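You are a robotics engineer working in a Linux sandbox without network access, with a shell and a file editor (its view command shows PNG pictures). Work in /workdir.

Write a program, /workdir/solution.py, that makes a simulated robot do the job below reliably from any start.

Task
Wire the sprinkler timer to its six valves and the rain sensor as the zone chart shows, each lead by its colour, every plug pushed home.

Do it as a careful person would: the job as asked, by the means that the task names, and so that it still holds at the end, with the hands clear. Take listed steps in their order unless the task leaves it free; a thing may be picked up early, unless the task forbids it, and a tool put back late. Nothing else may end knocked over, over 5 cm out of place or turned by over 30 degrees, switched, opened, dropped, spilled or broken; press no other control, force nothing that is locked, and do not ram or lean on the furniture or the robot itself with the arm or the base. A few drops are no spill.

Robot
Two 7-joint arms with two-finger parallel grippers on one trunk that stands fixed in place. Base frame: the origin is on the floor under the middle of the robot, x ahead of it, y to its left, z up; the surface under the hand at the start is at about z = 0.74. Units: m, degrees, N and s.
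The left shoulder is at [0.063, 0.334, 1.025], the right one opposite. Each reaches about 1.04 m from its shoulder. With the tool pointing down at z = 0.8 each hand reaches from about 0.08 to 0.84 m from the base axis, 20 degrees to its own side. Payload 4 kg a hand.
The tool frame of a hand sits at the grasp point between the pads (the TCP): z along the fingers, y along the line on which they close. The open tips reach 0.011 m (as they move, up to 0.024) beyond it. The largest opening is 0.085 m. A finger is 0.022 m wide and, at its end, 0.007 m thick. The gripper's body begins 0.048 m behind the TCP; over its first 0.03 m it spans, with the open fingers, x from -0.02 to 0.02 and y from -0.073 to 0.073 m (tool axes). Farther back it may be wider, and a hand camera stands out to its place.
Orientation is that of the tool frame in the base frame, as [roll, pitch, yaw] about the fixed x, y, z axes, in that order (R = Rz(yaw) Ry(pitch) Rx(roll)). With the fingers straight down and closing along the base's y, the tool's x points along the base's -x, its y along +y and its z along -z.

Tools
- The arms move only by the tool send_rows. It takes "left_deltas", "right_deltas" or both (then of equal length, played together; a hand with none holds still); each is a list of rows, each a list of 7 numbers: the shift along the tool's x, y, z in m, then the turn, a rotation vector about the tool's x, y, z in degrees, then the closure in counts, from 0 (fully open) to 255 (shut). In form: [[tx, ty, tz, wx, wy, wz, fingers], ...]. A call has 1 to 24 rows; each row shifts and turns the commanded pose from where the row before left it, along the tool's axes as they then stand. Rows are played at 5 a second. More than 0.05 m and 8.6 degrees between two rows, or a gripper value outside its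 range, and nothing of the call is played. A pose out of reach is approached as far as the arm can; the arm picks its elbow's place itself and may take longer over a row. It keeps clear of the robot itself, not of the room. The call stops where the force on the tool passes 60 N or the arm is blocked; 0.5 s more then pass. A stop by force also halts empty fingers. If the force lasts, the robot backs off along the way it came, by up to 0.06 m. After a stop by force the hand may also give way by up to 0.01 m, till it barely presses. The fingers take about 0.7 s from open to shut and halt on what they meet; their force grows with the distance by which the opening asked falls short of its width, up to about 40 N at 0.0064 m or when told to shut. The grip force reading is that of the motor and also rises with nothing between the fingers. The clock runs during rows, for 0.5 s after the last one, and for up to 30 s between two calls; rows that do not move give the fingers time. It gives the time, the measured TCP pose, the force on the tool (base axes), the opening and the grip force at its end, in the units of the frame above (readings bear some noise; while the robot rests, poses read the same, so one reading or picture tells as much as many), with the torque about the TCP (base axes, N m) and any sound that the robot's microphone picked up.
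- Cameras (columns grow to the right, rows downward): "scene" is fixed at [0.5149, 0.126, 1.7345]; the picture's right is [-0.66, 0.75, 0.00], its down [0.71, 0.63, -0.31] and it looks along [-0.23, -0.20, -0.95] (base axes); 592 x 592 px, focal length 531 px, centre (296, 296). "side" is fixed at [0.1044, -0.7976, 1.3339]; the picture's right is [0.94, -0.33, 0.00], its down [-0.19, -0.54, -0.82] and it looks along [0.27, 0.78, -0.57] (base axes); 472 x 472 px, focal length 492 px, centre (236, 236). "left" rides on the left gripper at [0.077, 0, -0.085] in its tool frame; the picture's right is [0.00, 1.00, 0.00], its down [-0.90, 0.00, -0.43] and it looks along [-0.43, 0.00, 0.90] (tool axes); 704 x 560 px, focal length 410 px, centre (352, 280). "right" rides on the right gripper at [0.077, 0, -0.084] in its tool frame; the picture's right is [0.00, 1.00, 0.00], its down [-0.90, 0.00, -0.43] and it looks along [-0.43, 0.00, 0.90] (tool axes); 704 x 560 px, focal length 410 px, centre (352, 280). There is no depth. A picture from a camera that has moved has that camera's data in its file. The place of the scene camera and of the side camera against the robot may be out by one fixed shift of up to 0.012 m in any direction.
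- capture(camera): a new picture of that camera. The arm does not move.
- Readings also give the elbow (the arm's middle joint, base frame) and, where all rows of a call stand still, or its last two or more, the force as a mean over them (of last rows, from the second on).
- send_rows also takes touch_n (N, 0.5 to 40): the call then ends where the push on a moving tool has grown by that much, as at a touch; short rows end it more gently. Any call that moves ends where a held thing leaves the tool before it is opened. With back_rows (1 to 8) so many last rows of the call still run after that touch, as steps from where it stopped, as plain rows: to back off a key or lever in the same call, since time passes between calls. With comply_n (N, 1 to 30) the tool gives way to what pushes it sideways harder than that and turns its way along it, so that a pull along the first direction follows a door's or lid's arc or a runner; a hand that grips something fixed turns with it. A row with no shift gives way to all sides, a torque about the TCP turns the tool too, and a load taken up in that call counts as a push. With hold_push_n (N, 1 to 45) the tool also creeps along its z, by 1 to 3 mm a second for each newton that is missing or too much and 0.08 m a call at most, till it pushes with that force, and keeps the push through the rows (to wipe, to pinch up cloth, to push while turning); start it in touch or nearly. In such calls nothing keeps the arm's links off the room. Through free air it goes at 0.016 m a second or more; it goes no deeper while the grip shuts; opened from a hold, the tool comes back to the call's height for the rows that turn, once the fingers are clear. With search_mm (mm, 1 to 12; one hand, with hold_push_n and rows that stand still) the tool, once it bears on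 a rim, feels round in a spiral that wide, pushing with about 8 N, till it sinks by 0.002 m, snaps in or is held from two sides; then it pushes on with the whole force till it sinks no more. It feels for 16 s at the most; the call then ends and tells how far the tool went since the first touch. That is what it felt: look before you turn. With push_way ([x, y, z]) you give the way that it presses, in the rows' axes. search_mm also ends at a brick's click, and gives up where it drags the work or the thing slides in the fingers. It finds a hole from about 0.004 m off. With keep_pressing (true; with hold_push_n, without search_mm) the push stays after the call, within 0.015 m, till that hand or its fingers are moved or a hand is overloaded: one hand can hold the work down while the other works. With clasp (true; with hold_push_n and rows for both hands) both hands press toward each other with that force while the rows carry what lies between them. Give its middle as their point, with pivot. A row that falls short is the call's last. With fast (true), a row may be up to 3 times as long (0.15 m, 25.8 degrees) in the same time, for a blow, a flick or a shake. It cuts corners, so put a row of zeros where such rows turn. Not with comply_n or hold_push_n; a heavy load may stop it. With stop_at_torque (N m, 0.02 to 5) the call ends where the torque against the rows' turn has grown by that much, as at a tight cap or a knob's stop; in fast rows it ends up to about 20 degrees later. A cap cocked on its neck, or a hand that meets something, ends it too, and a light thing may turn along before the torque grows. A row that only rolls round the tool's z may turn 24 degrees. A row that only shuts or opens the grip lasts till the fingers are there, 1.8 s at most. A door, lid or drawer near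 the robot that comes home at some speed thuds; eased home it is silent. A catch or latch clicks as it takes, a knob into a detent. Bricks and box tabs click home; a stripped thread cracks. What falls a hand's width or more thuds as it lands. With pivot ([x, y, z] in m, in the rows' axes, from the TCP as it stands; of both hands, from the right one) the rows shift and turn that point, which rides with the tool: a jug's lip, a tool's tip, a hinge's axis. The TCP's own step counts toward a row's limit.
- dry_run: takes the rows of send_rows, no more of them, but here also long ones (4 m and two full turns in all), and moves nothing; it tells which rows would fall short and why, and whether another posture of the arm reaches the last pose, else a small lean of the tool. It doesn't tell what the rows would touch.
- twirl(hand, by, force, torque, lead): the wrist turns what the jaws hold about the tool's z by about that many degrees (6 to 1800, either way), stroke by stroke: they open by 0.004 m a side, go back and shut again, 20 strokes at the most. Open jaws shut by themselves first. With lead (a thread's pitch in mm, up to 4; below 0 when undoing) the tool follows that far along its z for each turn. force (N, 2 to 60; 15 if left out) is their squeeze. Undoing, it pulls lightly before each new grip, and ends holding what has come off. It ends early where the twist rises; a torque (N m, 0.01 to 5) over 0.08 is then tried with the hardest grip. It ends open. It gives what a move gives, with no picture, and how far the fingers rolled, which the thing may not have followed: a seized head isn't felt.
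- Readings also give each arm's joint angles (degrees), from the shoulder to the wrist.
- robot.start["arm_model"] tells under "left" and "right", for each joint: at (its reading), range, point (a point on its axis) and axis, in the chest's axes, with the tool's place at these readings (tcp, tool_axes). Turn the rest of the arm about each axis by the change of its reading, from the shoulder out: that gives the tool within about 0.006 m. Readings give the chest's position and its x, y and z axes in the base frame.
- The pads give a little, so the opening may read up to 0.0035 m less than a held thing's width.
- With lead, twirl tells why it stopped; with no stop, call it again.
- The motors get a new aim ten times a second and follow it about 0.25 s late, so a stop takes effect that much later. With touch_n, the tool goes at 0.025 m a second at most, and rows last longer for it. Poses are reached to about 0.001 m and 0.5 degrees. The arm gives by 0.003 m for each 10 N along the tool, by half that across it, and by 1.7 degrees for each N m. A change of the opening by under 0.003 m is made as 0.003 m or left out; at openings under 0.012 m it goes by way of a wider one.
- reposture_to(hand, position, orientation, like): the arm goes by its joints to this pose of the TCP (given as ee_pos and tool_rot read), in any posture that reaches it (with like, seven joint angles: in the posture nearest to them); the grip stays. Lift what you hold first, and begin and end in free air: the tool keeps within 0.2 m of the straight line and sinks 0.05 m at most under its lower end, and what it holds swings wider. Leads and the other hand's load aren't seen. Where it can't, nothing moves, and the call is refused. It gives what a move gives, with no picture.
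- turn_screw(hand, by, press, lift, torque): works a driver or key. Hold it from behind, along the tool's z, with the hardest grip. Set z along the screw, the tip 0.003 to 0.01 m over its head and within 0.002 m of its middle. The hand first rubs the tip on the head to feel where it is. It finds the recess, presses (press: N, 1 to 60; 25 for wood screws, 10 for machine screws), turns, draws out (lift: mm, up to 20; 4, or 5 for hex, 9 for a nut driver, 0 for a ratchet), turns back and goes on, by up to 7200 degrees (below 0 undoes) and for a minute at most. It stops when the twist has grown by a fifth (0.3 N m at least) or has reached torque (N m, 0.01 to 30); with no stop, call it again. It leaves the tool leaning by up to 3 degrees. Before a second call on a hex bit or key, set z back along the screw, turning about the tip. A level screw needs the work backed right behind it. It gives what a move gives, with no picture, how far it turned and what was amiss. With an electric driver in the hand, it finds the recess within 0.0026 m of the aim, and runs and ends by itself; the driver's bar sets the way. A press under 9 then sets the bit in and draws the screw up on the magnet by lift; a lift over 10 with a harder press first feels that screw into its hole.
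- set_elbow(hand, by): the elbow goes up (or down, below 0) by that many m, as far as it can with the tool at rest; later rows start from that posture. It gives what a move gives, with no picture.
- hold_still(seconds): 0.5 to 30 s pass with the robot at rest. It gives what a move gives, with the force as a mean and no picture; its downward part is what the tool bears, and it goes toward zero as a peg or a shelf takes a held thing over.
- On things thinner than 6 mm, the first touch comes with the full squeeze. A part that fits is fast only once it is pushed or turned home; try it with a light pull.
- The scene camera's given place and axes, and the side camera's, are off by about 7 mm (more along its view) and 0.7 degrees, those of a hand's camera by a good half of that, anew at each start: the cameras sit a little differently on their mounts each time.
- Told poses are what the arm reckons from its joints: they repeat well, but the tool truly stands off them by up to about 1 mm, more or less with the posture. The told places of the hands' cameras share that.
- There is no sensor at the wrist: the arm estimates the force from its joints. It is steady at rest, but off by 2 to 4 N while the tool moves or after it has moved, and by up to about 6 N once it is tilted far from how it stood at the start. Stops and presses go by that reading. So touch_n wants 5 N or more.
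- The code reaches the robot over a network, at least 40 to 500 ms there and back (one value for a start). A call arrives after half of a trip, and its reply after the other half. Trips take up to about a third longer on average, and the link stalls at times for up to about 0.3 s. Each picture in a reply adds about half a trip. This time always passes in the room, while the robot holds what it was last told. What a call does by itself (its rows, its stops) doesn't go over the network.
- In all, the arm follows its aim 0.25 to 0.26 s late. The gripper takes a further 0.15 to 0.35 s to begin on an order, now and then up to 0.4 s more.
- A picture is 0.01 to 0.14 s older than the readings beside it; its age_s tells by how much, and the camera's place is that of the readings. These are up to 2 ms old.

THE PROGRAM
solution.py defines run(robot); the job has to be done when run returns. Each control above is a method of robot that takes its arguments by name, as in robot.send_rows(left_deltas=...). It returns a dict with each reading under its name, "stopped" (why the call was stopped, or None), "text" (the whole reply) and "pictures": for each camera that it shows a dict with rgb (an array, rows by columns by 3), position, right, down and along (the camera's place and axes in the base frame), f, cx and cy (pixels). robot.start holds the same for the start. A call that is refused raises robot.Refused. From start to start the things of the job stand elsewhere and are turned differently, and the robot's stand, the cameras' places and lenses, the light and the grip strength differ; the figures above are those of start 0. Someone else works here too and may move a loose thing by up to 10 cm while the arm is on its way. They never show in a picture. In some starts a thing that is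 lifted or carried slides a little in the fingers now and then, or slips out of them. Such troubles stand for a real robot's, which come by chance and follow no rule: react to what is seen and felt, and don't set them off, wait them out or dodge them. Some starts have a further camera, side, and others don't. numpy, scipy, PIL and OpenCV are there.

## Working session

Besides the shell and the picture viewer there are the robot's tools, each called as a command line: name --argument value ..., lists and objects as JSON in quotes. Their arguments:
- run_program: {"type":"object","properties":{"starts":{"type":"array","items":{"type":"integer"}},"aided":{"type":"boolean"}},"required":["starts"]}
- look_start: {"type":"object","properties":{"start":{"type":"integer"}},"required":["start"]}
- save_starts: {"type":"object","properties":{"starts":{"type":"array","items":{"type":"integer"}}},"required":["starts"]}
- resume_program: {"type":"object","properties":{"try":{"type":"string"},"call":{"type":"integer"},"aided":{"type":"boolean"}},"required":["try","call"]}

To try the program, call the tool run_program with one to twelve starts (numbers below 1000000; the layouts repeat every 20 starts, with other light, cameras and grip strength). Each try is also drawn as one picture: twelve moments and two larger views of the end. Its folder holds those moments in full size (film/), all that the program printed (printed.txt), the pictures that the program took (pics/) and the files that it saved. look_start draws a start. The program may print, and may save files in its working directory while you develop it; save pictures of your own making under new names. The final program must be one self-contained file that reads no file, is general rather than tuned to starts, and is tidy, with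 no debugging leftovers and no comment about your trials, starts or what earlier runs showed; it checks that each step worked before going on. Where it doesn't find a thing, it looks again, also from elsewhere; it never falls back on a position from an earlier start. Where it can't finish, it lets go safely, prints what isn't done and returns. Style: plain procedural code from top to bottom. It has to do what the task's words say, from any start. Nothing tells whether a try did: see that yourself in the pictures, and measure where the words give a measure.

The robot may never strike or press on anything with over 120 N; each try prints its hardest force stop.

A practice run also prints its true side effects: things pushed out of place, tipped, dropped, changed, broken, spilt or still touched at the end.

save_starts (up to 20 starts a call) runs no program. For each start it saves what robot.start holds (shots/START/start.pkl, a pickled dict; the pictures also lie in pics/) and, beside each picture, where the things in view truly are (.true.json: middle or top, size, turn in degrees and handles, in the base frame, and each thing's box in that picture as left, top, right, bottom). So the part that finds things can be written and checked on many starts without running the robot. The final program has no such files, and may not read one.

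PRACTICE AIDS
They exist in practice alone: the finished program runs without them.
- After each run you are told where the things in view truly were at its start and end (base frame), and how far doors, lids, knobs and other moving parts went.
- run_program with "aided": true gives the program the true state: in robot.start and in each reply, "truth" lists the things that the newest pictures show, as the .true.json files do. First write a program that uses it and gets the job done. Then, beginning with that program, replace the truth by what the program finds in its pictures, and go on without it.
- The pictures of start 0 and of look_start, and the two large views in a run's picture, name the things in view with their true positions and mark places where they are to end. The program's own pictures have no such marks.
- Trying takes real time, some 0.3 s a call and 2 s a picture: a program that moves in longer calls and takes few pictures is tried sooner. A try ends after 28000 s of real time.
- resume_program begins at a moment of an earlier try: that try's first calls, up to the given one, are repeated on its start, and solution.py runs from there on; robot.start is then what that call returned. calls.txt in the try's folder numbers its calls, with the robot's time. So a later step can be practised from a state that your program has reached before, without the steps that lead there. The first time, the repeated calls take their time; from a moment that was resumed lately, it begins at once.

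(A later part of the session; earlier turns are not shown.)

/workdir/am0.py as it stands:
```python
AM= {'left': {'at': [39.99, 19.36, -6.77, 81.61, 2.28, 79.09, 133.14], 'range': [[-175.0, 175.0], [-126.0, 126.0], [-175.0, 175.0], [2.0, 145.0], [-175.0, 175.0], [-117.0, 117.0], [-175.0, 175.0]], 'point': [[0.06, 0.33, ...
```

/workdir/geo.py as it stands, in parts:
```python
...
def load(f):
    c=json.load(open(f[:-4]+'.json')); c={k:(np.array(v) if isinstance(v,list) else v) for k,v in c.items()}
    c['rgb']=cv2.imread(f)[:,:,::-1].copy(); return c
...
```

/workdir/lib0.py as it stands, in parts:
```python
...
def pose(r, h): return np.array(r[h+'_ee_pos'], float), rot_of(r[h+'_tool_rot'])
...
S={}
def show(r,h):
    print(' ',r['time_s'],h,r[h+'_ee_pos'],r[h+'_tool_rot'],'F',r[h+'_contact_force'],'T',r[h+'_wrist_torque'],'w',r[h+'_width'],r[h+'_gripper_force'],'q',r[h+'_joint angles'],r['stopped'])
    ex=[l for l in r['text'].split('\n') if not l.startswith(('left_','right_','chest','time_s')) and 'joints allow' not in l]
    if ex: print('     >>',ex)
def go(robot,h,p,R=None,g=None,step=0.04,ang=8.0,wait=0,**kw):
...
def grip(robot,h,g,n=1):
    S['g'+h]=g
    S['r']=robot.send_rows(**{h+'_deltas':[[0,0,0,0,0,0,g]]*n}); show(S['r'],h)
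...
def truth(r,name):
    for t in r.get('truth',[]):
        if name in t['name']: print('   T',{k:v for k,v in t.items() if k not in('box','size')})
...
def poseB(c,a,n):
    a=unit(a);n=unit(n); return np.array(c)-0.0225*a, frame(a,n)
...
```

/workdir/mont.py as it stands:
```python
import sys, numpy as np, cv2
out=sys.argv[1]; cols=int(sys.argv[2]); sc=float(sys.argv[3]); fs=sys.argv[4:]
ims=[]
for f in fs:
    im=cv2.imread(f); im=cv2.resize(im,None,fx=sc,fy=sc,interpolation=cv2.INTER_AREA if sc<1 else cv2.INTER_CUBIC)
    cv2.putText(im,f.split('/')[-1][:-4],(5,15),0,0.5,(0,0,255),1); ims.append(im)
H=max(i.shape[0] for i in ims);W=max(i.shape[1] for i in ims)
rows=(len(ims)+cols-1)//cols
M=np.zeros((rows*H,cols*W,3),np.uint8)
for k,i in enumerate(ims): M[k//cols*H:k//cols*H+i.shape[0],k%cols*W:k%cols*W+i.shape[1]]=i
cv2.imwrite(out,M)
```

```bash
cd /workdir && cat kin.py && cat e3.py && python -c "
import pickle
s=pickle.load(open('shots/0/start.pkl','rb'))
print(s['arm_model'])
print(s['text'])
"
```

```text
import pickle, json, numpy as np
from lib0 import *
from scipy.optimize import least_squares
def rodr(a,t):
    K=np.array([[0,-a[2],a[1]],[a[2],0,-a[0]],[-a[1],a[0],0]]); return np.eye(3)+np.sin(t)*K+(1-np.cos(t))*K@K
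def model(start,h):
    m=start['arm_model'][h]; c=np.array(start['chest position'])
    ax=np.array(m['axis']); ax/=np.linalg.norm(ax,axis=1)[:,None]
    return dict(at=np.radians(m['at']),lo=np.radians(np.array(m['range'])[:,0]),hi=np.radians(np.array(m['range'])[:,1]),pt=np.array(m['point'])+c,ax=ax,tcp=np.array(m['tcp'])+c,R=Rot.from_matrix(np.array(m['tool_axes']).T).as_matrix())
def fk(m,q):
    R=np.eye(3);t=np.zeros(3);P=[];A=[]
    for i in range(7):
        p=R@m['pt'][i]+t;a=R@m['ax'][i];P.append(p);A.append(a)
        Q=rodr(a,q[i]-m['at'][i]);R=Q@R;t=Q@(t-p)+p
    return R@m['tcp']+t,R@m['R'],np.array(P),np.array(A)
def ik(m,q,p,R,it=60,margin=np.radians(4),pull=0.0):
    q=q.copy();lo=m['lo']+margin;hi=m['hi']-margin
    for k in range(it):
        pp,RR,P,A=fk(m,q)
        e=np.r_[p-pp,0.3*Rot.from_matrix(R@RR.T).as_rotvec()]
        if np.linalg.norm(e)<2e-4: break
        J=np.vstack([np.cross(A,pp-P).T,0.3*A.T])
        free=np.ones(7,bool)
        for _ in range(3):
            Jf=J*free
            dq=Jf.T@np.linalg.solve(Jf@Jf.T+1e-4*np.eye(6),e)
            bad=free&(((q>=hi-1e-6)&(dq>0))|((q<=lo+1e-6)&(dq<0)))
            if not bad.any(): break
            free&=~bad
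        q=np.clip(q+dq*min(1,0.2/max(1e-9,np.abs(dq).max())),lo,hi)
    return q,np.linalg.norm(e)
def track(m,q,p1,R1,n=12):
    p0,R0,_,_=fk(m,q); rv=Rot.from_matrix(R0.T@R1).as_rotvec(); worst=0
    for i in range(1,n+1):
        q,e=ik(m,q,p0+(p1-p0)*i/n,R0@Rot.from_rotvec(rv*i/n).as_matrix()); worst=max(worst,e)
    return q,e,worst
def run(robot):
    S['r']=S['start']=robot.start
    Z=np.array([0,0,1.])
    c=np.array([0.405,0.138,0.7555])
    p,R=poseA(c,[0,-1,0],Z)
    H=np.array([0.44,0.12,1.10]); a=unit([0,1,-1]); n=unit([0,1,1])
    pb,Rb=poseB(H,a,n)
    swing(robot,'left',p+0.1*Z,R)
    swing(robot,'right',pb-[0,0.25,0.05],Rb)
    go(robot,'left',p+0.02*Z,R,g=175,wait=1)
    go(robot,'left',p,R,step=0.007,wait=1)
    grip(robot,'left',255)
    go(robot,'left',p+[0.02,0.02,0.31],R,step=0.02); r=robot.capture(camera='scene'); truth(r,'red plug')
    swing(robot,'left',*poseA(H,a,n)); r=robot.capture(camera='left'); truth(r,'red plug')
    go(robot,'right',pb-0.03*a+0.015*n,Rb,g=140,wait=1); robot.capture(camera='right')
    go(robot,'right',pb,Rb,step=0.01,wait=1); robot.capture(camera='right'); robot.capture(camera='left'); robot.capture(camera='side')
    grip(robot,'right',255); show(S['r'],'left')
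    grip(robot,'left',175); r=robot.capture(camera='right'); truth(r,'red plug')
    go(robot,'left',poseA(H,a,n)[0]+0.05*n+0.03*a,step=0.02); r=robot.capture(camera='right'); truth(r,'red plug')
    robot.capture(camera='left')
{'left': {'at': [39.99, 19.36, -6.77, 81.61, 2.28, 79.09, 133.14], 'range': [[-175.0, 175.0], [-126.0, 126.0], [-175.0, 175.0], [2.0, 145.0], [-175.0, 175.0], [-117.0, 117.0], [-175.0, 175.0]], 'point': [[0.06, 0.33, -0.1284], [0.0635, 0.3341, 0.0], [0.121, 0.2942, 0.1985], [0.1698, 0.245, 0.3972], [0.3053, 0.0913, 0.3583], [0.3764, 0.0154, 0.3384], [0.3764, 0.0151, 0.171]], 'axis': [[0.0, 0.0, -1.0], [0.6427, 0.7661, 0.0], [0.2539, -0.213, 0.9435], [0.7234, 0.6893, -0.0391], [0.6722, -0.7161, -0.1879], [0.7291, 0.6844, 0.0], [0.001, -0.001, -1.0]], 'slides': [False, False, False, False, False, False, False], 'tcp': [0.3765, 0.0149, 0.0289], 'tool_axes': [[-1.0, -0.0008, -0.001], [-0.0008, 1.0, -0.001], [0.001, -0.001, -1.0]]}, 'right': {'at': [29.57, 23.49, 55.62, 86.12, -19.49, 80.6, -153.04], 'range': [[-175.0, 175.0], [-126.0, 126.0], [-175.0, 175.0], [2.0, 145.0], [-175.0, 175.0], [-117.0, 117.0], [-175.0, 175.0]], 'point': [[0.06, -0.33, -0.1284], [0.0627, -0.3347, 0.0], [0.1387, -0.2988, 0.1929], [0.2141, -0.2519, 0.3838], [0.3998, -0.3398, 0.3478], [0.493, -0.3871, 0.3306], [0.4932, -0.387, 0.1631]], 'axis': [[0.0, 0.0, 1.0], [-0.4934, 0.8698, 0.0], [-0.3468, -0.1967, -0.9171], [0.3797, 0.8646, -0.329], [-0.8792, 0.4479, 0.1625], [0.454, 0.891, 0.0002], [-0.0009, 0.0002, 1.0]], 'slides': [False, False, False, False, False, False, False], 'tcp': [0.4933, -0.387, 0.0211], 'tool_axes': [[-1.0, 0.0007, -0.0009], [0.0007, 1.0, -0.0002], [0.0009, -0.0002, -1.0]]}}
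time_s: 0.0
left_ee_pos: [0.3766, 0.0149, 1.0539]
left_tool_rot: [-179.9, 0.1, -180.0]
left_contact_force: [0.1, -0.1, -0.3]
left_wrist_torque: [-0.01, 0.06, -0.05]
left_width: 0.0851
left_gripper_force: 0.2
left_joint angles: [40.0, 19.4, -6.8, 81.6, 2.3, 79.1, 133.1]
left_elbow: [0.1698, 0.2449, 1.422]
right_ee_pos: [0.4934, -0.387, 1.046]
right_tool_rot: [-180.0, 0.0, -180.0]
right_contact_force: [0.0, 0.0, 0.0]
right_wrist_torque: [0.0, 0.0, 0.01]
right_width: 0.0851
right_gripper_force: 0.1
right_joint angles: [29.6, 23.5, 55.6, 86.1, -19.5, 80.6, -153.0]
right_elbow: [0.2139, -0.2519, 1.4089]
chest position: [-0.0002, -0.0002, 1.0249]
chest axes: [[1.0, 0.0, 0.0], [0.0, 1.0, 0.0], [0.0, 0.0, 1.0]]
```

```bash
cd /workdir && cat > e6.py <<'EOF'
def run(robot):
    S['r']=S['start']=robot.start
    S['start']=dict(robot.start,arm_model=AM)
    S['gleft']=175;S['gright']=255
    Z=np.array([0,0,1.])
    X=[1,0,0]
    still=[[0,0,0,0,0,0,255]]
    for s,off,push in ((np.array([0.4720,-0.0558,0.790]),[0.002,0.002,0],20),(np.array([0.4720,-0.0558,0.790]),[-0.003,-0.002,0],35),(np.array([0.3645,0.042,0.817]),[0,0,0],30)):
        print('OFFSET',off)
        if s[2]>0.8:
            go(robot,'right',*poseB([0.47,-0.055,0.90],-Z,X),step=0.02)
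            go(robot,'right',*poseB(s+0.08*Z,-Z,X),step=0.02)
        go(robot,'right',*poseB(s+off+0.025*Z,-Z,X),step=0.015,wait=1)
        r=robot.send_rows(right_deltas=still*3,hold_push_n=push,search_mm=5); S['r']=r; show(r,'right')
        r=robot.capture(camera='right'); truth(r,'red plug')
        r=robot.send_rows(right_deltas=still*5,hold_push_n=40); S['r']=r; show(r,'right')
        r=robot.capture(camera='right'); truth(r,'red plug')
        if s[2]>0.8: break
        for k in range(7):
            r=robot.send_rows(right_deltas=[[0,0,-0.005,0,0,0,255]]); S['r']=r; show(r,'right')
    grip(robot,'right',175)
    r=robot.capture(camera='right'); truth(r,'red plug')
    go(robot,'right',pose(S['r'],'right')[0]+0.12*Z,step=0.02)
    r=robot.capture(camera='right'); truth(r,'red plug')
    r=robot.capture(camera='side')
EOF
cat lib0.py kin2.py am0.py e6.py > solution.py
```

```text
(no output)
```

resume_program --try "runs/007_start0" --call 35 --aided true

```text
start 0: the program ran to its end; ended at 130 s after 36 calls; force stops 0; side effects: none; picture: runs/008_start0/film.png
truly, at the start (base frame, m): orange lead middle [0.365, -0.431, 0.752]; orange plug middle [0.342, -0.331, 0.755], turned -159.0 degrees; orange plug middle [0.378, -0.33, 0.755], turned -51.0 degrees; yellow lead middle [0.319, 0.238, 0.752]; yellow plug middle [0.301, 0.138, 0.755], turned -106.0 degrees; yellow plug middle [0.337, 0.138, 0.755], turned -66.0 degrees; red lead middle [0.387, 0.239, 0.752]; red plug middle [0.369, 0.138, 0.755], turned -49.0 degrees; red plug middle [0.405, 0.138, 0.755], turned -82.0 degrees; white lead middle [0.454, 0.239, 0.752]; white plug middle [0.437, 0.138, 0.755], turned -72.0 degrees; white plug middle [0.473, 0.139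, 0.755], turned -30.0 degrees; green lead middle [0.433, -0.427, 0.752]; green plug middle [0.41, -0.328, 0.755], turned -74.0 degrees; green plug middle [0.446, -0.326, 0.755], turned 5.0 degrees; blue lead middle [0.523, 0.239, 0.752]
truly, at the end (base frame, m): orange lead middle [0.365, -0.431, 0.752]; orange plug middle [0.342, -0.331, 0.755], turned -159.0 degrees; orange plug middle [0.378, -0.33, 0.755], turned -51.0 degrees; yellow lead middle [0.319, 0.238, 0.752]; yellow plug middle [0.301, 0.138, 0.755], turned -56.0 degrees; yellow plug middle [0.337, 0.137, 0.755], turned 68.0 degrees; red lead middle [0.336, 0.023, 0.816]; red plug middle [0.42, 0.094, 0.761], turned -24.0 degrees; red plug middle [0.363, 0.042, 0.83], turned 0.0 degrees; white lead middle [0.455, 0.239, 0.752]; white plug middle [0.439, 0.139, 0.755], turned 2.0 degrees; white plug middle [0.473, 0.139, 0.755], turned -1.0 degrees; green lead middle [0.433, -0.427, 0.752]; green plug middle [0.41, -0.328, 0.755], turned -74.0 degrees; green plug middle [0.446, -0.326, 0.755], turned 5.0 degrees; blue lead middle [0.523, 0.239, 0.752]
5 right [0.4706, -0.0534, 0.9229] [179.5, 0.1, 0.0] F [0.2, 0.1, 0.3] T [-0.02, 0.14, -0.01] w 0.0129 40.0 q [60.9, 36.7, 44.7, 88.1, -26.7, 66.8, -11.1] None
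      err [0.6 1.6 0.4]
  115.7 right [0.3652, 0.0409, 0.9203] [-179.9, 0.0, 0.0] F [0.5, -1.0, 0.1] T [0.16, 0.19, 0.0] w 0.0129 39.6 q [78.4, 34.8, 45.0, 91.9, -26.6, 64.5, -26.8] None
      err [ 0.7 -1.1  0.8]
  117.6 right [0.3642, 0.0431, 0.8647] [-179.9, 0.0, 0.0] F [-0.1, -0.2, 0.5] T [0.06, -0.02, 0.01] w 0.0129 39.3 q [76.5, 39.0, 41.6, 96.0, -30.1, 56.7, -24.3] None
      err [-0.3  1.1  0.2]
  121.5 right [0.3641, 0.0424, 0.8513] [179.9, 0.9, 0.1] F [1.3, -1.4, 0.0] T [0.15, 0.31, -0.03] w 0.0129 40.0 q [75.1, 40.2, 40.0, 96.1, -30.7, 55.9, -23.6] stopped in row 3 (right hand): it sank and bears again, or is held from two sides; the commanded pose is now the measured one
     >> ['the right tool went since the first touch: [0.0006, -0.0001, -0.006]', 'heard: snap', 'stopped in row 3 (right hand): it sank and bears again, or is held from two sides; the commanded pose is now the measured one']
   T {'name': 'red plug', 'centre': [0.42, 0.094, 0.761], 'yaw': -24.0, 'tilt': 60, 'foot_top_z': [0.744, 0.778]}
   T {'name': 'red plug', 'centre': [0.363, 0.042, 0.83], 'yaw': 0.0, 'tilt': 1, 'foot_top_z': [0.809, 0.852]}
  123.9 right [0.3646, 0.0421, 0.8505] [-179.7, 0.9, 0.1] F [-6.7, -10.1, 39.4] T [-0.07, 0.52, 0.08] w 0.0129 39.3 q [74.6, 40.1, 39.5, 96.2, -30.9, 55.6, -23.3] None
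   T {'name': 'red plug', 'centre': [0.42, 0.094, 0.761], 'yaw': -24.0, 'tilt': 60, 'foot_top_z': [0.744, 0.778]}
   T {'name': 'red plug', 'centre': [0.363, 0.042, 0.83], 'yaw': 0.0, 'tilt': 0, 'foot_top_z': [0.809, 0.852]}
  126.3 right [0.3653, 0.0427, 0.8507] [-179.8, 0.9, 0.1] F [0.4, -0.3, 0.4] T [0.0, 0.14, 0.04] w 0.0269 0.1 q [74.5, 40.1, 39.3, 96.1, -30.7, 55.5, -23.5] None
   T {'name': 'red plug', 'centre': [0.42, 0.094, 0.761], 'yaw': -24.0, 'tilt': 60, 'foot_top_z': [0.744, 0.778]}
   T {'name': 'red plug', 'centre': [0.363, 0.042, 0.83], 'yaw': 0.0, 'tilt': 0, 'foot_top_z': [0.809, 0.852]}
  128.9 right [0.3641, 0.0428, 0.9507] [179.9, 0.6, 0.1] F [-0.6, -0.7, 1.1] T [0.16, 0.02, -0.05] w 0.0269 0.1 q [77.1, 32.4, 42.7, 88.3, -23.2, 69.0, -30.0] None
      err [ -1.2   0.1 -20. ]
   T {'name': 'red plug', 'centre': [0.42, 0.094, 0.761], 'yaw': -24.0, 'tilt': 60, 'foot_top_z': [0.744, 0.778]}
   T {'name': 'red plug', 'centre': [0.363, 0.042, 0.83], 'yaw': 0.0, 'tilt': 0, 'foot_top_z': [0.809, 0.852]}
```

```bash
cd /workdir; cut -c1-250 runs/008_start0/printed.txt | head -60; ls runs/008_start0/pics
```

```text
OFFSET [0.002, 0.002, 0]
  79.4 right [0.4734, -0.0534, 0.8376] [179.7, -0.2, 0.0] F [1.9, -1.1, -1.1] T [0.21, 0.33, 0.03] w 0.0129 39.5 q [59.9, 43.9, 43.3, 94.1, -34.6, 56.1, -4.7] None
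      err [-0.6  0.4  0.1]
  84.0 right [0.4724, -0.0558, 0.8242] [179.4, 0.5, -0.2] F [0.4, -1.8, 1.8] T [0.24, 0.04, 0.02] w 0.0129 39.6 q [58.8, 45.1, 42.0, 94.4, -34.9, 55.1, -4.5] stopped in row 3 (right hand): it sank and bears again, or is held from two sides; the comma
     >> ['the right tool went since the first touch: [-0.001, -0.0022, -0.0092]', 'heard: snap', 'stopped in row 3 (right hand): it sank and bears again, or is held from two sides; the commanded pose is now the measured one']
   T {'name': 'red plug', 'centre': [0.423, 0.121, 0.758], 'yaw': -98.0, 'tilt': 77, 'foot_top_z': [0.747, 0.77]}
   T {'name': 'red plug', 'centre': [0.471, -0.056, 0.802], 'yaw': 0.0, 'tilt': 1, 'foot_top_z': [0.781, 0.824]}
  86.3 right [0.4726, -0.0561, 0.8238] [179.8, 0.4, -0.1] F [-9.7, -7.8, 39.6] T [0.09, 0.29, 0.07] w 0.0129 40.0 q [58.4, 45.0, 41.5, 94.5, -35.0, 54.8, -4.2] None
   T {'name': 'red plug', 'centre': [0.423, 0.121, 0.758], 'yaw': -98.0, 'tilt': 77, 'foot_top_z': [0.747, 0.77]}
   T {'name': 'red plug', 'centre': [0.471, -0.056, 0.802], 'yaw': 0.0, 'tilt': 0, 'foot_top_z': [0.781, 0.824]}
  87.8 right [0.4726, -0.0561, 0.8237] [179.6, 0.4, -0.2] F [-7.6, -5.9, 31.0] T [0.15, 0.23, 0.02] w 0.0129 40.0 q [58.4, 45.0, 41.3, 94.5, -34.6, 54.7, -4.6] None
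  89.0 right [0.4726, -0.056, 0.8237] [179.5, 0.4, -0.2] F [-4.9, -4.8, 21.2] T [0.19, 0.16, 0.02] w 0.0129 39.9 q [58.4, 45.0, 41.3, 94.5, -34.5, 54.7, -4.8] None
  90.0 right [0.4726, -0.056, 0.8238] [179.4, 0.4, -0.2] F [-2.4, -3.3, 11.5] T [0.22, 0.11, 0.0] w 0.0129 39.7 q [58.5, 45.0, 41.3, 94.4, -34.4, 54.7, -4.9] None
  91.0 right [0.4726, -0.0559, 0.8238] [179.3, 0.4, -0.2] F [0.1, -1.6, 1.8] T [0.23, 0.03, 0.0] w 0.0129 40.3 q [58.6, 45.0, 41.3, 94.3, -34.2, 54.8, -5.1] None
  92.1 right [0.4725, -0.0558, 0.8244] [179.1, 0.3, -0.2] F [1.9, -0.1, -7.5] T [0.27, -0.11, 0.01] w 0.0129 39.3 q [58.7, 44.9, 41.4, 94.3, -34.0, 54.8, -5.3] None
  93.3 right [0.4723, -0.0557, 0.8344] [179.2, 0.4, -0.2] F [0.4, -2.5, 0.5] T [0.3, -0.01, -0.01] w 0.0129 39.8 q [58.9, 44.1, 41.9, 93.8, -33.2, 56.1, -5.9] None
     >> ['heard: pop']
  94.3 right [0.473, -0.0555, 0.8384] [179.2, 0.4, -0.2] F [-0.6, -2.1, -0.9] T [0.28, -0.12, -0.06] w 0.0129 40.0 q [59.0, 43.8, 42.0, 93.4, -32.9, 56.7, -6.2] None
OFFSET [-0.003, -0.002, 0]
  95.6 right [0.4687, -0.0581, 0.838] [-179.8, 0.0, -0.2] F [0.3, -0.6, -0.4] T [0.1, 0.07, 0.02] w 0.0129 39.5 q [58.9, 42.7, 41.6, 95.6, -33.6, 54.8, -5.0] None
      err [-0.3 -0.3  0.5]
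  99.6 right [0.4719, -0.0564, 0.8235] [-179.7, 0.2, 0.1] F [0.7, -1.5, 1.8] T [0.21, 0.17, 0.06] w 0.0129 39.5 q [57.6, 44.1, 39.9, 95.4, -34.2, 53.3, -4.4] stopped in row 3 (right hand): it sank and bears again, or is held from two sides; the comma
     >> ['the right tool went since the first touch: [0.0027, 0.0016, -0.0095]', 'heard: snap', 'stopped in row 3 (right hand): it sank and bears again, or is held from two sides; the commanded pose is now the measured one']
   T {'name': 'red plug', 'centre': [0.423, 0.121, 0.758], 'yaw': -95.0, 'tilt': 77, 'foot_top_z': [0.747, 0.77]}
   T {'name': 'red plug', 'centre': [0.471, -0.056, 0.802], 'yaw': 0.0, 'tilt': 2, 'foot_top_z': [0.781, 0.824]}
  102.1 right [0.4724, -0.0566, 0.8229] [-179.4, 0.1, 0.0] F [-10.0, -7.3, 40.2] T [0.0, 0.43, 0.08] w 0.0129 39.7 q [57.1, 44.1, 39.4, 95.4, -34.3, 53.1, -4.2] None
   T {'name': 'red plug', 'centre': [0.423, 0.121, 0.758], 'yaw': -95.0, 'tilt': 77, 'foot_top_z': [0.747, 0.77]}
   T {'name': 'red plug', 'centre': [0.471, -0.056, 0.802], 'yaw': 0.0, 'tilt': 0, 'foot_top_z': [0.781, 0.824]}
  103.6 right [0.4724, -0.0567, 0.8228] [-179.4, 0.1, 0.0] F [-7.7, -5.7, 30.8] T [0.0, 0.33, 0.08] w 0.0129 40.1 q [56.9, 43.9, 39.1, 95.5, -34.1, 52.8, -4.4] None
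  104.7 right [0.4725, -0.0566, 0.8228] [-179.4, 0.1, 0.0] F [-5.4, -4.7, 21.1] T [0.11, 0.26, 0.07] w 0.0129 39.8 q [56.9, 43.9, 39.0, 95.5, -34.1, 52.8, -4.5] None
  105.8 right [0.4725, -0.0567, 0.8228] [-179.4, 0.1, 0.0] F [-2.8, -3.2, 11.4] T [0.21, 0.19, 0.06] w 0.0129 40.0 q [56.9, 43.9, 39.0, 95.5, -34.0, 52.8, -4.5] None
  106.8 right [0.4725, -0.0566, 0.8228] [-179.4, 0.1, 0.0] F [-0.1, -1.6, 1.4] T [0.28, 0.12, 0.06] w 0.0129 39.8 q [56.9, 43.8, 38.9, 95.5, -33.9, 52.8, -4.6] None
  107.8 right [0.4724, -0.0565, 0.824] [-179.5, 0.1, 0.0] F [2.5, -0.6, -8.1] T [0.38, 0.15, 0.05] w 0.0129 39.6 q [57.0, 43.7, 39.0, 95.5, -33.7, 52.8, -4.7] None
  109.7 right [0.4722, -0.0567, 0.832] [-179.3, 0.0, 0.0] F [1.8, -0.5, 0.3] T [0.3, 0.18, -0.06] w 0.0129 39.6 q [57.2, 42.9, 39.4, 95.3, -33.2, 53.7, -5.1] None
     >> ['heard: pop']
  110.7 right [0.471, -0.0575, 0.8368] [-179.4, 0.1, 0.0] F [-0.9, -0.4, 0.9] T [0.14, -0.04, -0.16] w 0.0129 40.1 q [57.4, 42.4, 39.6, 95.1, -32.7, 54.4, -5.5] None
OFFSET [0, 0, 0]
  112.5 right [0.4706, -0.0534, 0.9229] [179.5, 0.1, 0.0] F [0.2, 0.1, 0.3] T [-0.02, 0.14, -0.01] w 0.0129 40.0 q [60.9, 36.7, 44.7, 88.1, -26.7, 66.8, -11.1] None
      err [0.6 1.6 0.4]
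  115.7 right [0.3652, 0.0409, 0.9203] [-179.9, 0.0, 0.0] F [0.5, -1.0, 0.1] T [0.16, 0.19, 0.0] w 0.0129 39.6 q [78.4, 34.8, 45.0, 91.9, -26.6, 64.5, -26.8] None
      err [ 0.7 -1.1  0.8]
  117.6 right [0.3642, 0.0431, 0.8647] [-179.9, 0.0, 0.0] F [-0.1, -0.2, 0.5] T [0.06, -0.02, 0.01] w 0.0129 39.3 q [76.5, 39.0, 41.6, 96.0, -30.1, 56.7, -24.3] None
      err [-0.3  1.1  0.2]
  121.5 right [0.3641, 0.0424, 0.8513] [179.9, 0.9, 0.1] F [1.3, -1.4, 0.0] T [0.15, 0.31, -0.03] w 0.0129 40.0 q [75.1, 40.2, 40.0, 96.1, -30.7, 55.9, -23.6] stopped in row 3 (right hand): it sank and bears again, or is held from two sides; the comm
     >> ['the right tool went since the first touch: [0.0006, -0.0001, -0.006]', 'heard: snap', 'stopped in row 3 (right hand): it sank and bears again, or is held from two sides; the commanded pose is now the measured one']
   T {'name': 'red plug', 'centre': [0.42, 0.094, 0.761], 'yaw': -24.0, 'tilt': 60, 'foot_top_z': [0.744, 0.778]}
   T {'name': 'red plug', 'centre': [0.363, 0.042, 0.83], 'yaw': 0.0, 'tilt': 1, 'foot_top_z': [0.809, 0.852]}
  123.9 right [0.3646, 0.0421, 0.8505] [-179.7, 0.9, 0.1] F [-6.7, -10.1, 39.4] T [-0.07, 0.52, 0.08] w 0.0129 39.3 q [74.6, 40.1, 39.5, 96.2, -30.9, 55.6, -23.3] None
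   T {'name': 'red plug', 'centre': [0.42, 0.094, 0.761], 'yaw': -24.0, 'tilt': 60, 'foot_top_z': [0.744, 0.778]}
   T {'name': 'red plug', 'centre': [0.363, 0.042, 0.83], 'yaw': 0.0, 'tilt': 0, 'foot_top_z': [0.809, 0.852]}
  126.3 right [0.3653, 0.0427, 0.8507] [-179.8, 0.9, 0.1] F [0.4, -0.3, 0.4] T [0.0, 0.14, 0.04] w 0.0269 0.1 q [74.5, 40.1, 39.3, 96.1, -30.7, 55.5, -23.5] None
   T {'name': 'red plug', 'centre': [0.42, 0.094, 0.761], 'yaw': -24.0, 'tilt': 60, 'foot_top_z': [0.744, 0.778]}
   T {'name': 'red plug', 'centre': [0.363, 0.042, 0.83], 'yaw': 0.0, 'tilt': 0, 'foot_top_z': [0.809, 0.852]}
  128.9 right [0.3641, 0.0428, 0.9507] [179.9, 0.6, 0.1] F [-0.6, -0.7, 1.1] T [0.16, 0.02, -0.05] w 0.0269 0.1 q [77.1, 32.4, 42.7, 88.3, -23.2, 69.0, -30.0] None
      err [ -1.2   0.1 -20. ]
   T {'name': 'red plug', 'centre': [0.42, 0.094, 0.761], 'yaw': -24.0, 'tilt': 60, 'foot_top_z': [0.744, 0.778]}
   T {'name': 'red plug', 'centre': [0.363, 0.042, 0.83], 'yaw': 0.0, 'tilt': 0, 'foot_top_z': [0.809, 0.852]}
052_right.json
052_right.png
054_right.json
054_right.png
066_right.json
066_right.png
069_right.json
069_right.png
083_right.json
083_right.png
086_right.json
086_right.png
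088_right.json
088_right.png
091_right.json
091_right.png
092_side.json
092_side.png
```

View /workdir/runs/008_start0/film.png

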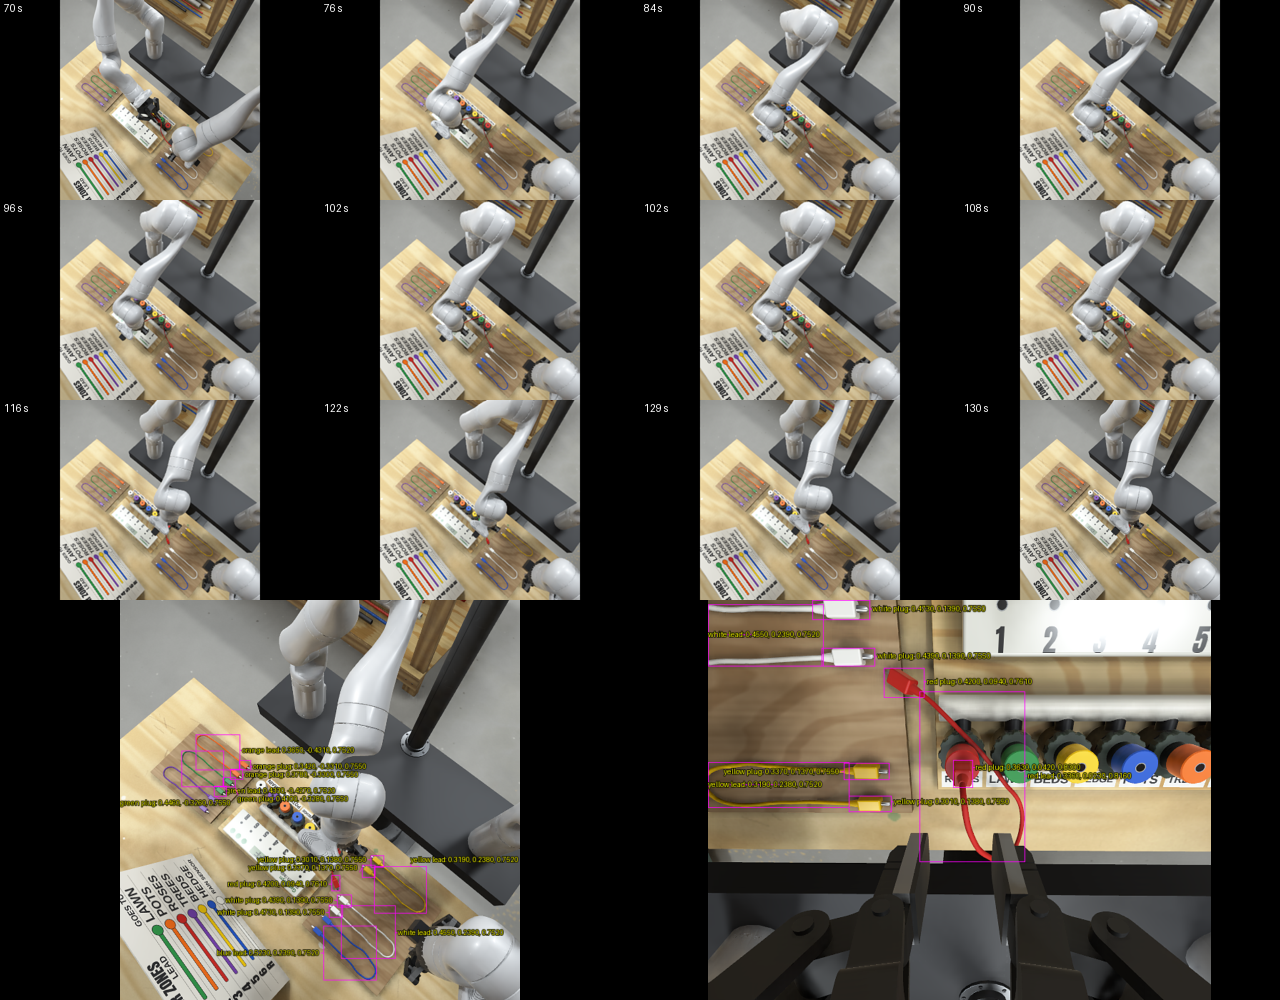

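```bash
cd /workdir && python - <<'EOF'
import cv2,numpy as np
a=cv2.imread('runs/008_start0/pics/092_side.png');b=cv2.imread('runs/008_start0/pics/091_right.png');c=cv2.imread('runs/008_start0/pics/086_right.png')
a=cv2.resize(a[60:300,100:400],(700,560),interpolation=cv2.INTER_CUBIC)
cv2.imwrite('tmp/m.png',np.hstack([a,c]))
EOF
```

```text
(no output)
```

View /workdir/tmp/m.png

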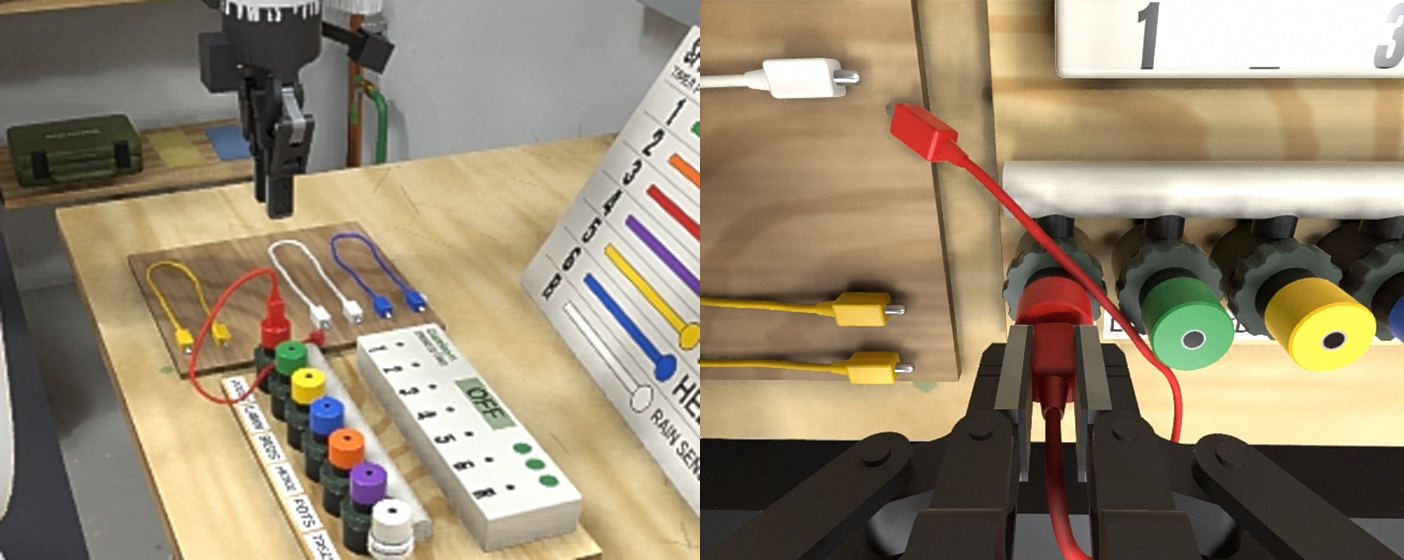

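```bash
cd /workdir && python - <<'EOF'
import pickle,json,glob,numpy as np
names=set()
for k in range(20):
    s=pickle.load(open(f'shots/{k}/start.pkl','rb'))
    zs=set()
    for f in glob.glob(f'shots/{k}/pics/*.true.json'):
        t=json.load(open(f)); t=t if isinstance(t,list) else t.get('things',t)
        for x in t:
            names.add(x['name'])
            if 'plug' in x['name']: zs.add(x['centre'][2])
    print(k,s['left_ee_pos'],s['left_tool_rot'],np.round(s['left_joint angles']).astype(int),s['right_ee_pos'],np.round(s['right_joint angles']).astype(int),s['chest position'],zs,[(c,round(p['f'])) for c,p in s['pictures'].items()])
print(names)
print(s['pictures']['left'].keys())
EOF
python mont.py tmp/m.png 5 0.45 $(for k in $(seq 0 19); do echo shots/$k/pics/000_left.png; done)
```

```text
0 [0.3766, 0.0149, 1.0539] [-179.9, 0.1, -180.0] [ 40  19  -7  82   2  79 133] [0.4934, -0.387, 1.046] [  30   24   56   86  -20   81 -153] [-0.0002, -0.0002, 1.0249] {0.755} [('scene', 531), ('right', 410), ('left', 410), ('side', 492)]
1 [0.4548, 0.0684, 1.0398] [-180.0, 0.1, 180.0] [ 24  24 -15  78   6  79 141] [0.4829, -0.3999, 1.0395] [  30   23   57   89  -20   79 -151] [0.0, -0.0, 1.0247] {0.755} [('scene', 535), ('right', 410), ('left', 410), ('side', 448)]
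2 [0.3746, -0.0351, 1.0974] [180.0, 0.0, 180.0] [ 54  23   8  67  -3  89 133] [0.4613, -0.5491, 1.0186] [  -6   23   34   86  -13   75 -139] [-0.0001, -0.0002, 1.0248] {0.755} [('scene', 813), ('right', 410), ('left', 410), ('side', 449)]
3 [0.3764, -0.0071, 1.0175] [-180.0, 0.0, -180.0] [ 33  24 -21  83   9  74 126] [0.4576, -0.4285, 1.0829] [  28   18   59   86  -16   85 -149] [0.0, 0.0, 1.0247] {0.755} [('scene', 555), ('right', 410), ('left', 410), ('side', 521)]
4 [0.4328, 0.1545, 1.0633] [-180.0, 0.0, 180.0] [ -1  18 -36  86  11  80 144] [0.5061, -0.1972, 1.0095] [-14  31 -50  83  24  77 143] [0.0001, 0.0, 1.0249] {0.755} [('scene', 559), ('right', 410), ('left', 410), ('side', 648)]
5 [0.376, -0.0107, 1.0466] [-180.0, 0.0, 180.0] [ 32  24 -23  78   9  80 125] [0.5177, -0.5433, 1.0216] [  -1   31   41   75  -20   81 -138] [0.0, 0.0, 1.0248] {0.755} [('scene', 568), ('right', 410), ('left', 410), ('side', 429)]
6 [0.4399, 0.1349, 1.0617] [180.0, 0.1, -180.0] [  6  19 -30  84   9  80 144] [0.3982, -0.23, 1.0977] [-41  17 -75  90  17  86 145] [0.0001, -0.0003, 1.0248] {0.755} [('scene', 531), ('right', 410), ('left', 410), ('side', 648)]
7 [0.5381, 0.0756, 1.0004] [180.0, 0.1, 180.0] [ 13  37 -30  67  18  80 140] [0.4349, -0.326, 1.0485] [-53  38 -93  94  38  89 138] [-0.0002, -0.0, 1.0249] {0.755} [('scene', 530), ('right', 410), ('left', 410), ('side', 405)]
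8 [0.4975, 0.2184, 1.0087] [180.0, 0.0, 180.0] [-10  26 -37  86  16  74 152] [0.4692, -0.2736, 1.0413] [-39  36 -81  88  36  86 137] [-0.0001, -0.0001, 1.0248] {0.755} [('scene', 571), ('right', 410), ('left', 410), ('side', 603)]
9 [0.5424, -0.0326, 1.0708] [180.0, 0.0, -180.0] [ 38  44   3  36  -2 100 144] [0.4086, -0.5122, 1.0887] [   0   12   36   87   -7   83 -144] [0.0, 0.0001, 1.0246] {0.755} [('scene', 648), ('right', 410), ('left', 410), ('side', 630)]
10 [0.4572, 0.055, 1.0152] [-180.0, 0.0, -179.8] [ 24  26 -16  79   7  76 139] [0.4995, -0.3795, 1.0461] [  29   24   54   85  -19   81 -155] [0.0002, -0.0, 1.0249] {0.755} [('scene', 602), ('right', 410), ('left', 410), ('side', 643)]
11 [0.4457, 0.1138, 1.0338] [-180.0, -0.1, 179.9] [  8  22 -32  84  12  77 140] [0.4506, -0.3038, 1.0684] [-47  34 -86  88  34  90 141] [0.0, 0.0001, 1.025] {0.755} [('scene', 538), ('right', 410), ('left', 410), ('side', 411)]
12 [0.4936, 0.2262, 1.0656] [180.0, -0.1, 180.0] [ -1  20 -21  80   7  82 160] [0.5087, -0.191, 1.0299] [-12  30 -49  79  23  80 144] [0.0002, -0.0, 1.0248] {0.755} [('scene', 536), ('right', 410), ('left', 410), ('side', 441)]
13 [0.3733, -0.0485, 0.9952] [-180.0, 0.0, 180.0] [ 48  27  -3  80   2  72 128] [0.482, -0.464, 1.0757] [  18   23   54   80  -19   86 -144] [-0.0001, -0.0, 1.025] {0.755} [('scene', 754), ('right', 410), ('left', 410), ('side', 455)]
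14 [0.4536, 0.0752, 1.1021] [-179.9, 0.0, -180.0] [ 21  23 -19  69   7  89 141] [0.4558, -0.2959, 1.0635] [-45  34 -85  88  34  89 140] [0.0001, -0.0, 1.0249] {0.755} [('scene', 541), ('right', 410), ('left', 410), ('side', 617)]
15 [0.3737, -0.0432, 1.0574] [-180.0, 0.0, 180.0] [ 54  25   7  73  -3  83 133] [0.4331, -0.4541, 1.0586] [  21   15   52   92  -12   79 -148] [0.0001, -0.0001, 1.0248] {0.755} [('scene', 561), ('right', 410), ('left', 410), ('side', 648)]
16 [0.4773, 0.261, 1.0201] [-180.0, 0.1, 179.9] [-19  22 -40  90  15  74 157] [0.4472, -0.1079, 1.0414] [  8  23 -32  83  12  78 139] [0.0, 0.0001, 1.0248] {0.755} [('scene', 551), ('right', 410), ('left', 410), ('side', 513)]
17 [0.4463, 0.1093, 1.034] [-179.9, 0.1, 179.8] [  2  25 -41  84  16  78 136] [0.4259, -0.3389, 1.0761] [119 -39  77  94  38  94 138] [0.0001, -0.0, 1.0249] {0.755} [('scene', 632), ('right', 410), ('left', 410), ('side', 596)]
18 [0.4445, 0.1195, 1.0637] [180.0, 0.0, 180.0] [  7  21 -32  81  11  81 141] [0.4801, -0.2545, 1.0515] [-33  34 -74  84  32  86 139] [-0.0, 0.0001, 1.0248] {0.755} [('scene', 520), ('right', 410), ('left', 410), ('side', 496)]
19 [0.5419, -0.0363, 1.0728] [-180.0, 0.0, -180.0] [ 33  46 -15  34  11 101 139] [0.4712, -0.4539, 1.0283] [  20   23   54   90  -19   77 -144] [-0.0002, -0.0001, 1.0247] {0.755} [('scene', 541), ('right', 410), ('left', 410), ('side', 648)]
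{'yellow lead', 'red lead', 'orange lead', 'white lead', 'white plug', 'green lead', 'orange plug', 'green plug', 'red plug', 'blue lead', 'yellow plug'}
dict_keys(['position', 'right', 'down', 'along', 'f', 'cx', 'cy', 'age_s', 'rgb'])
```

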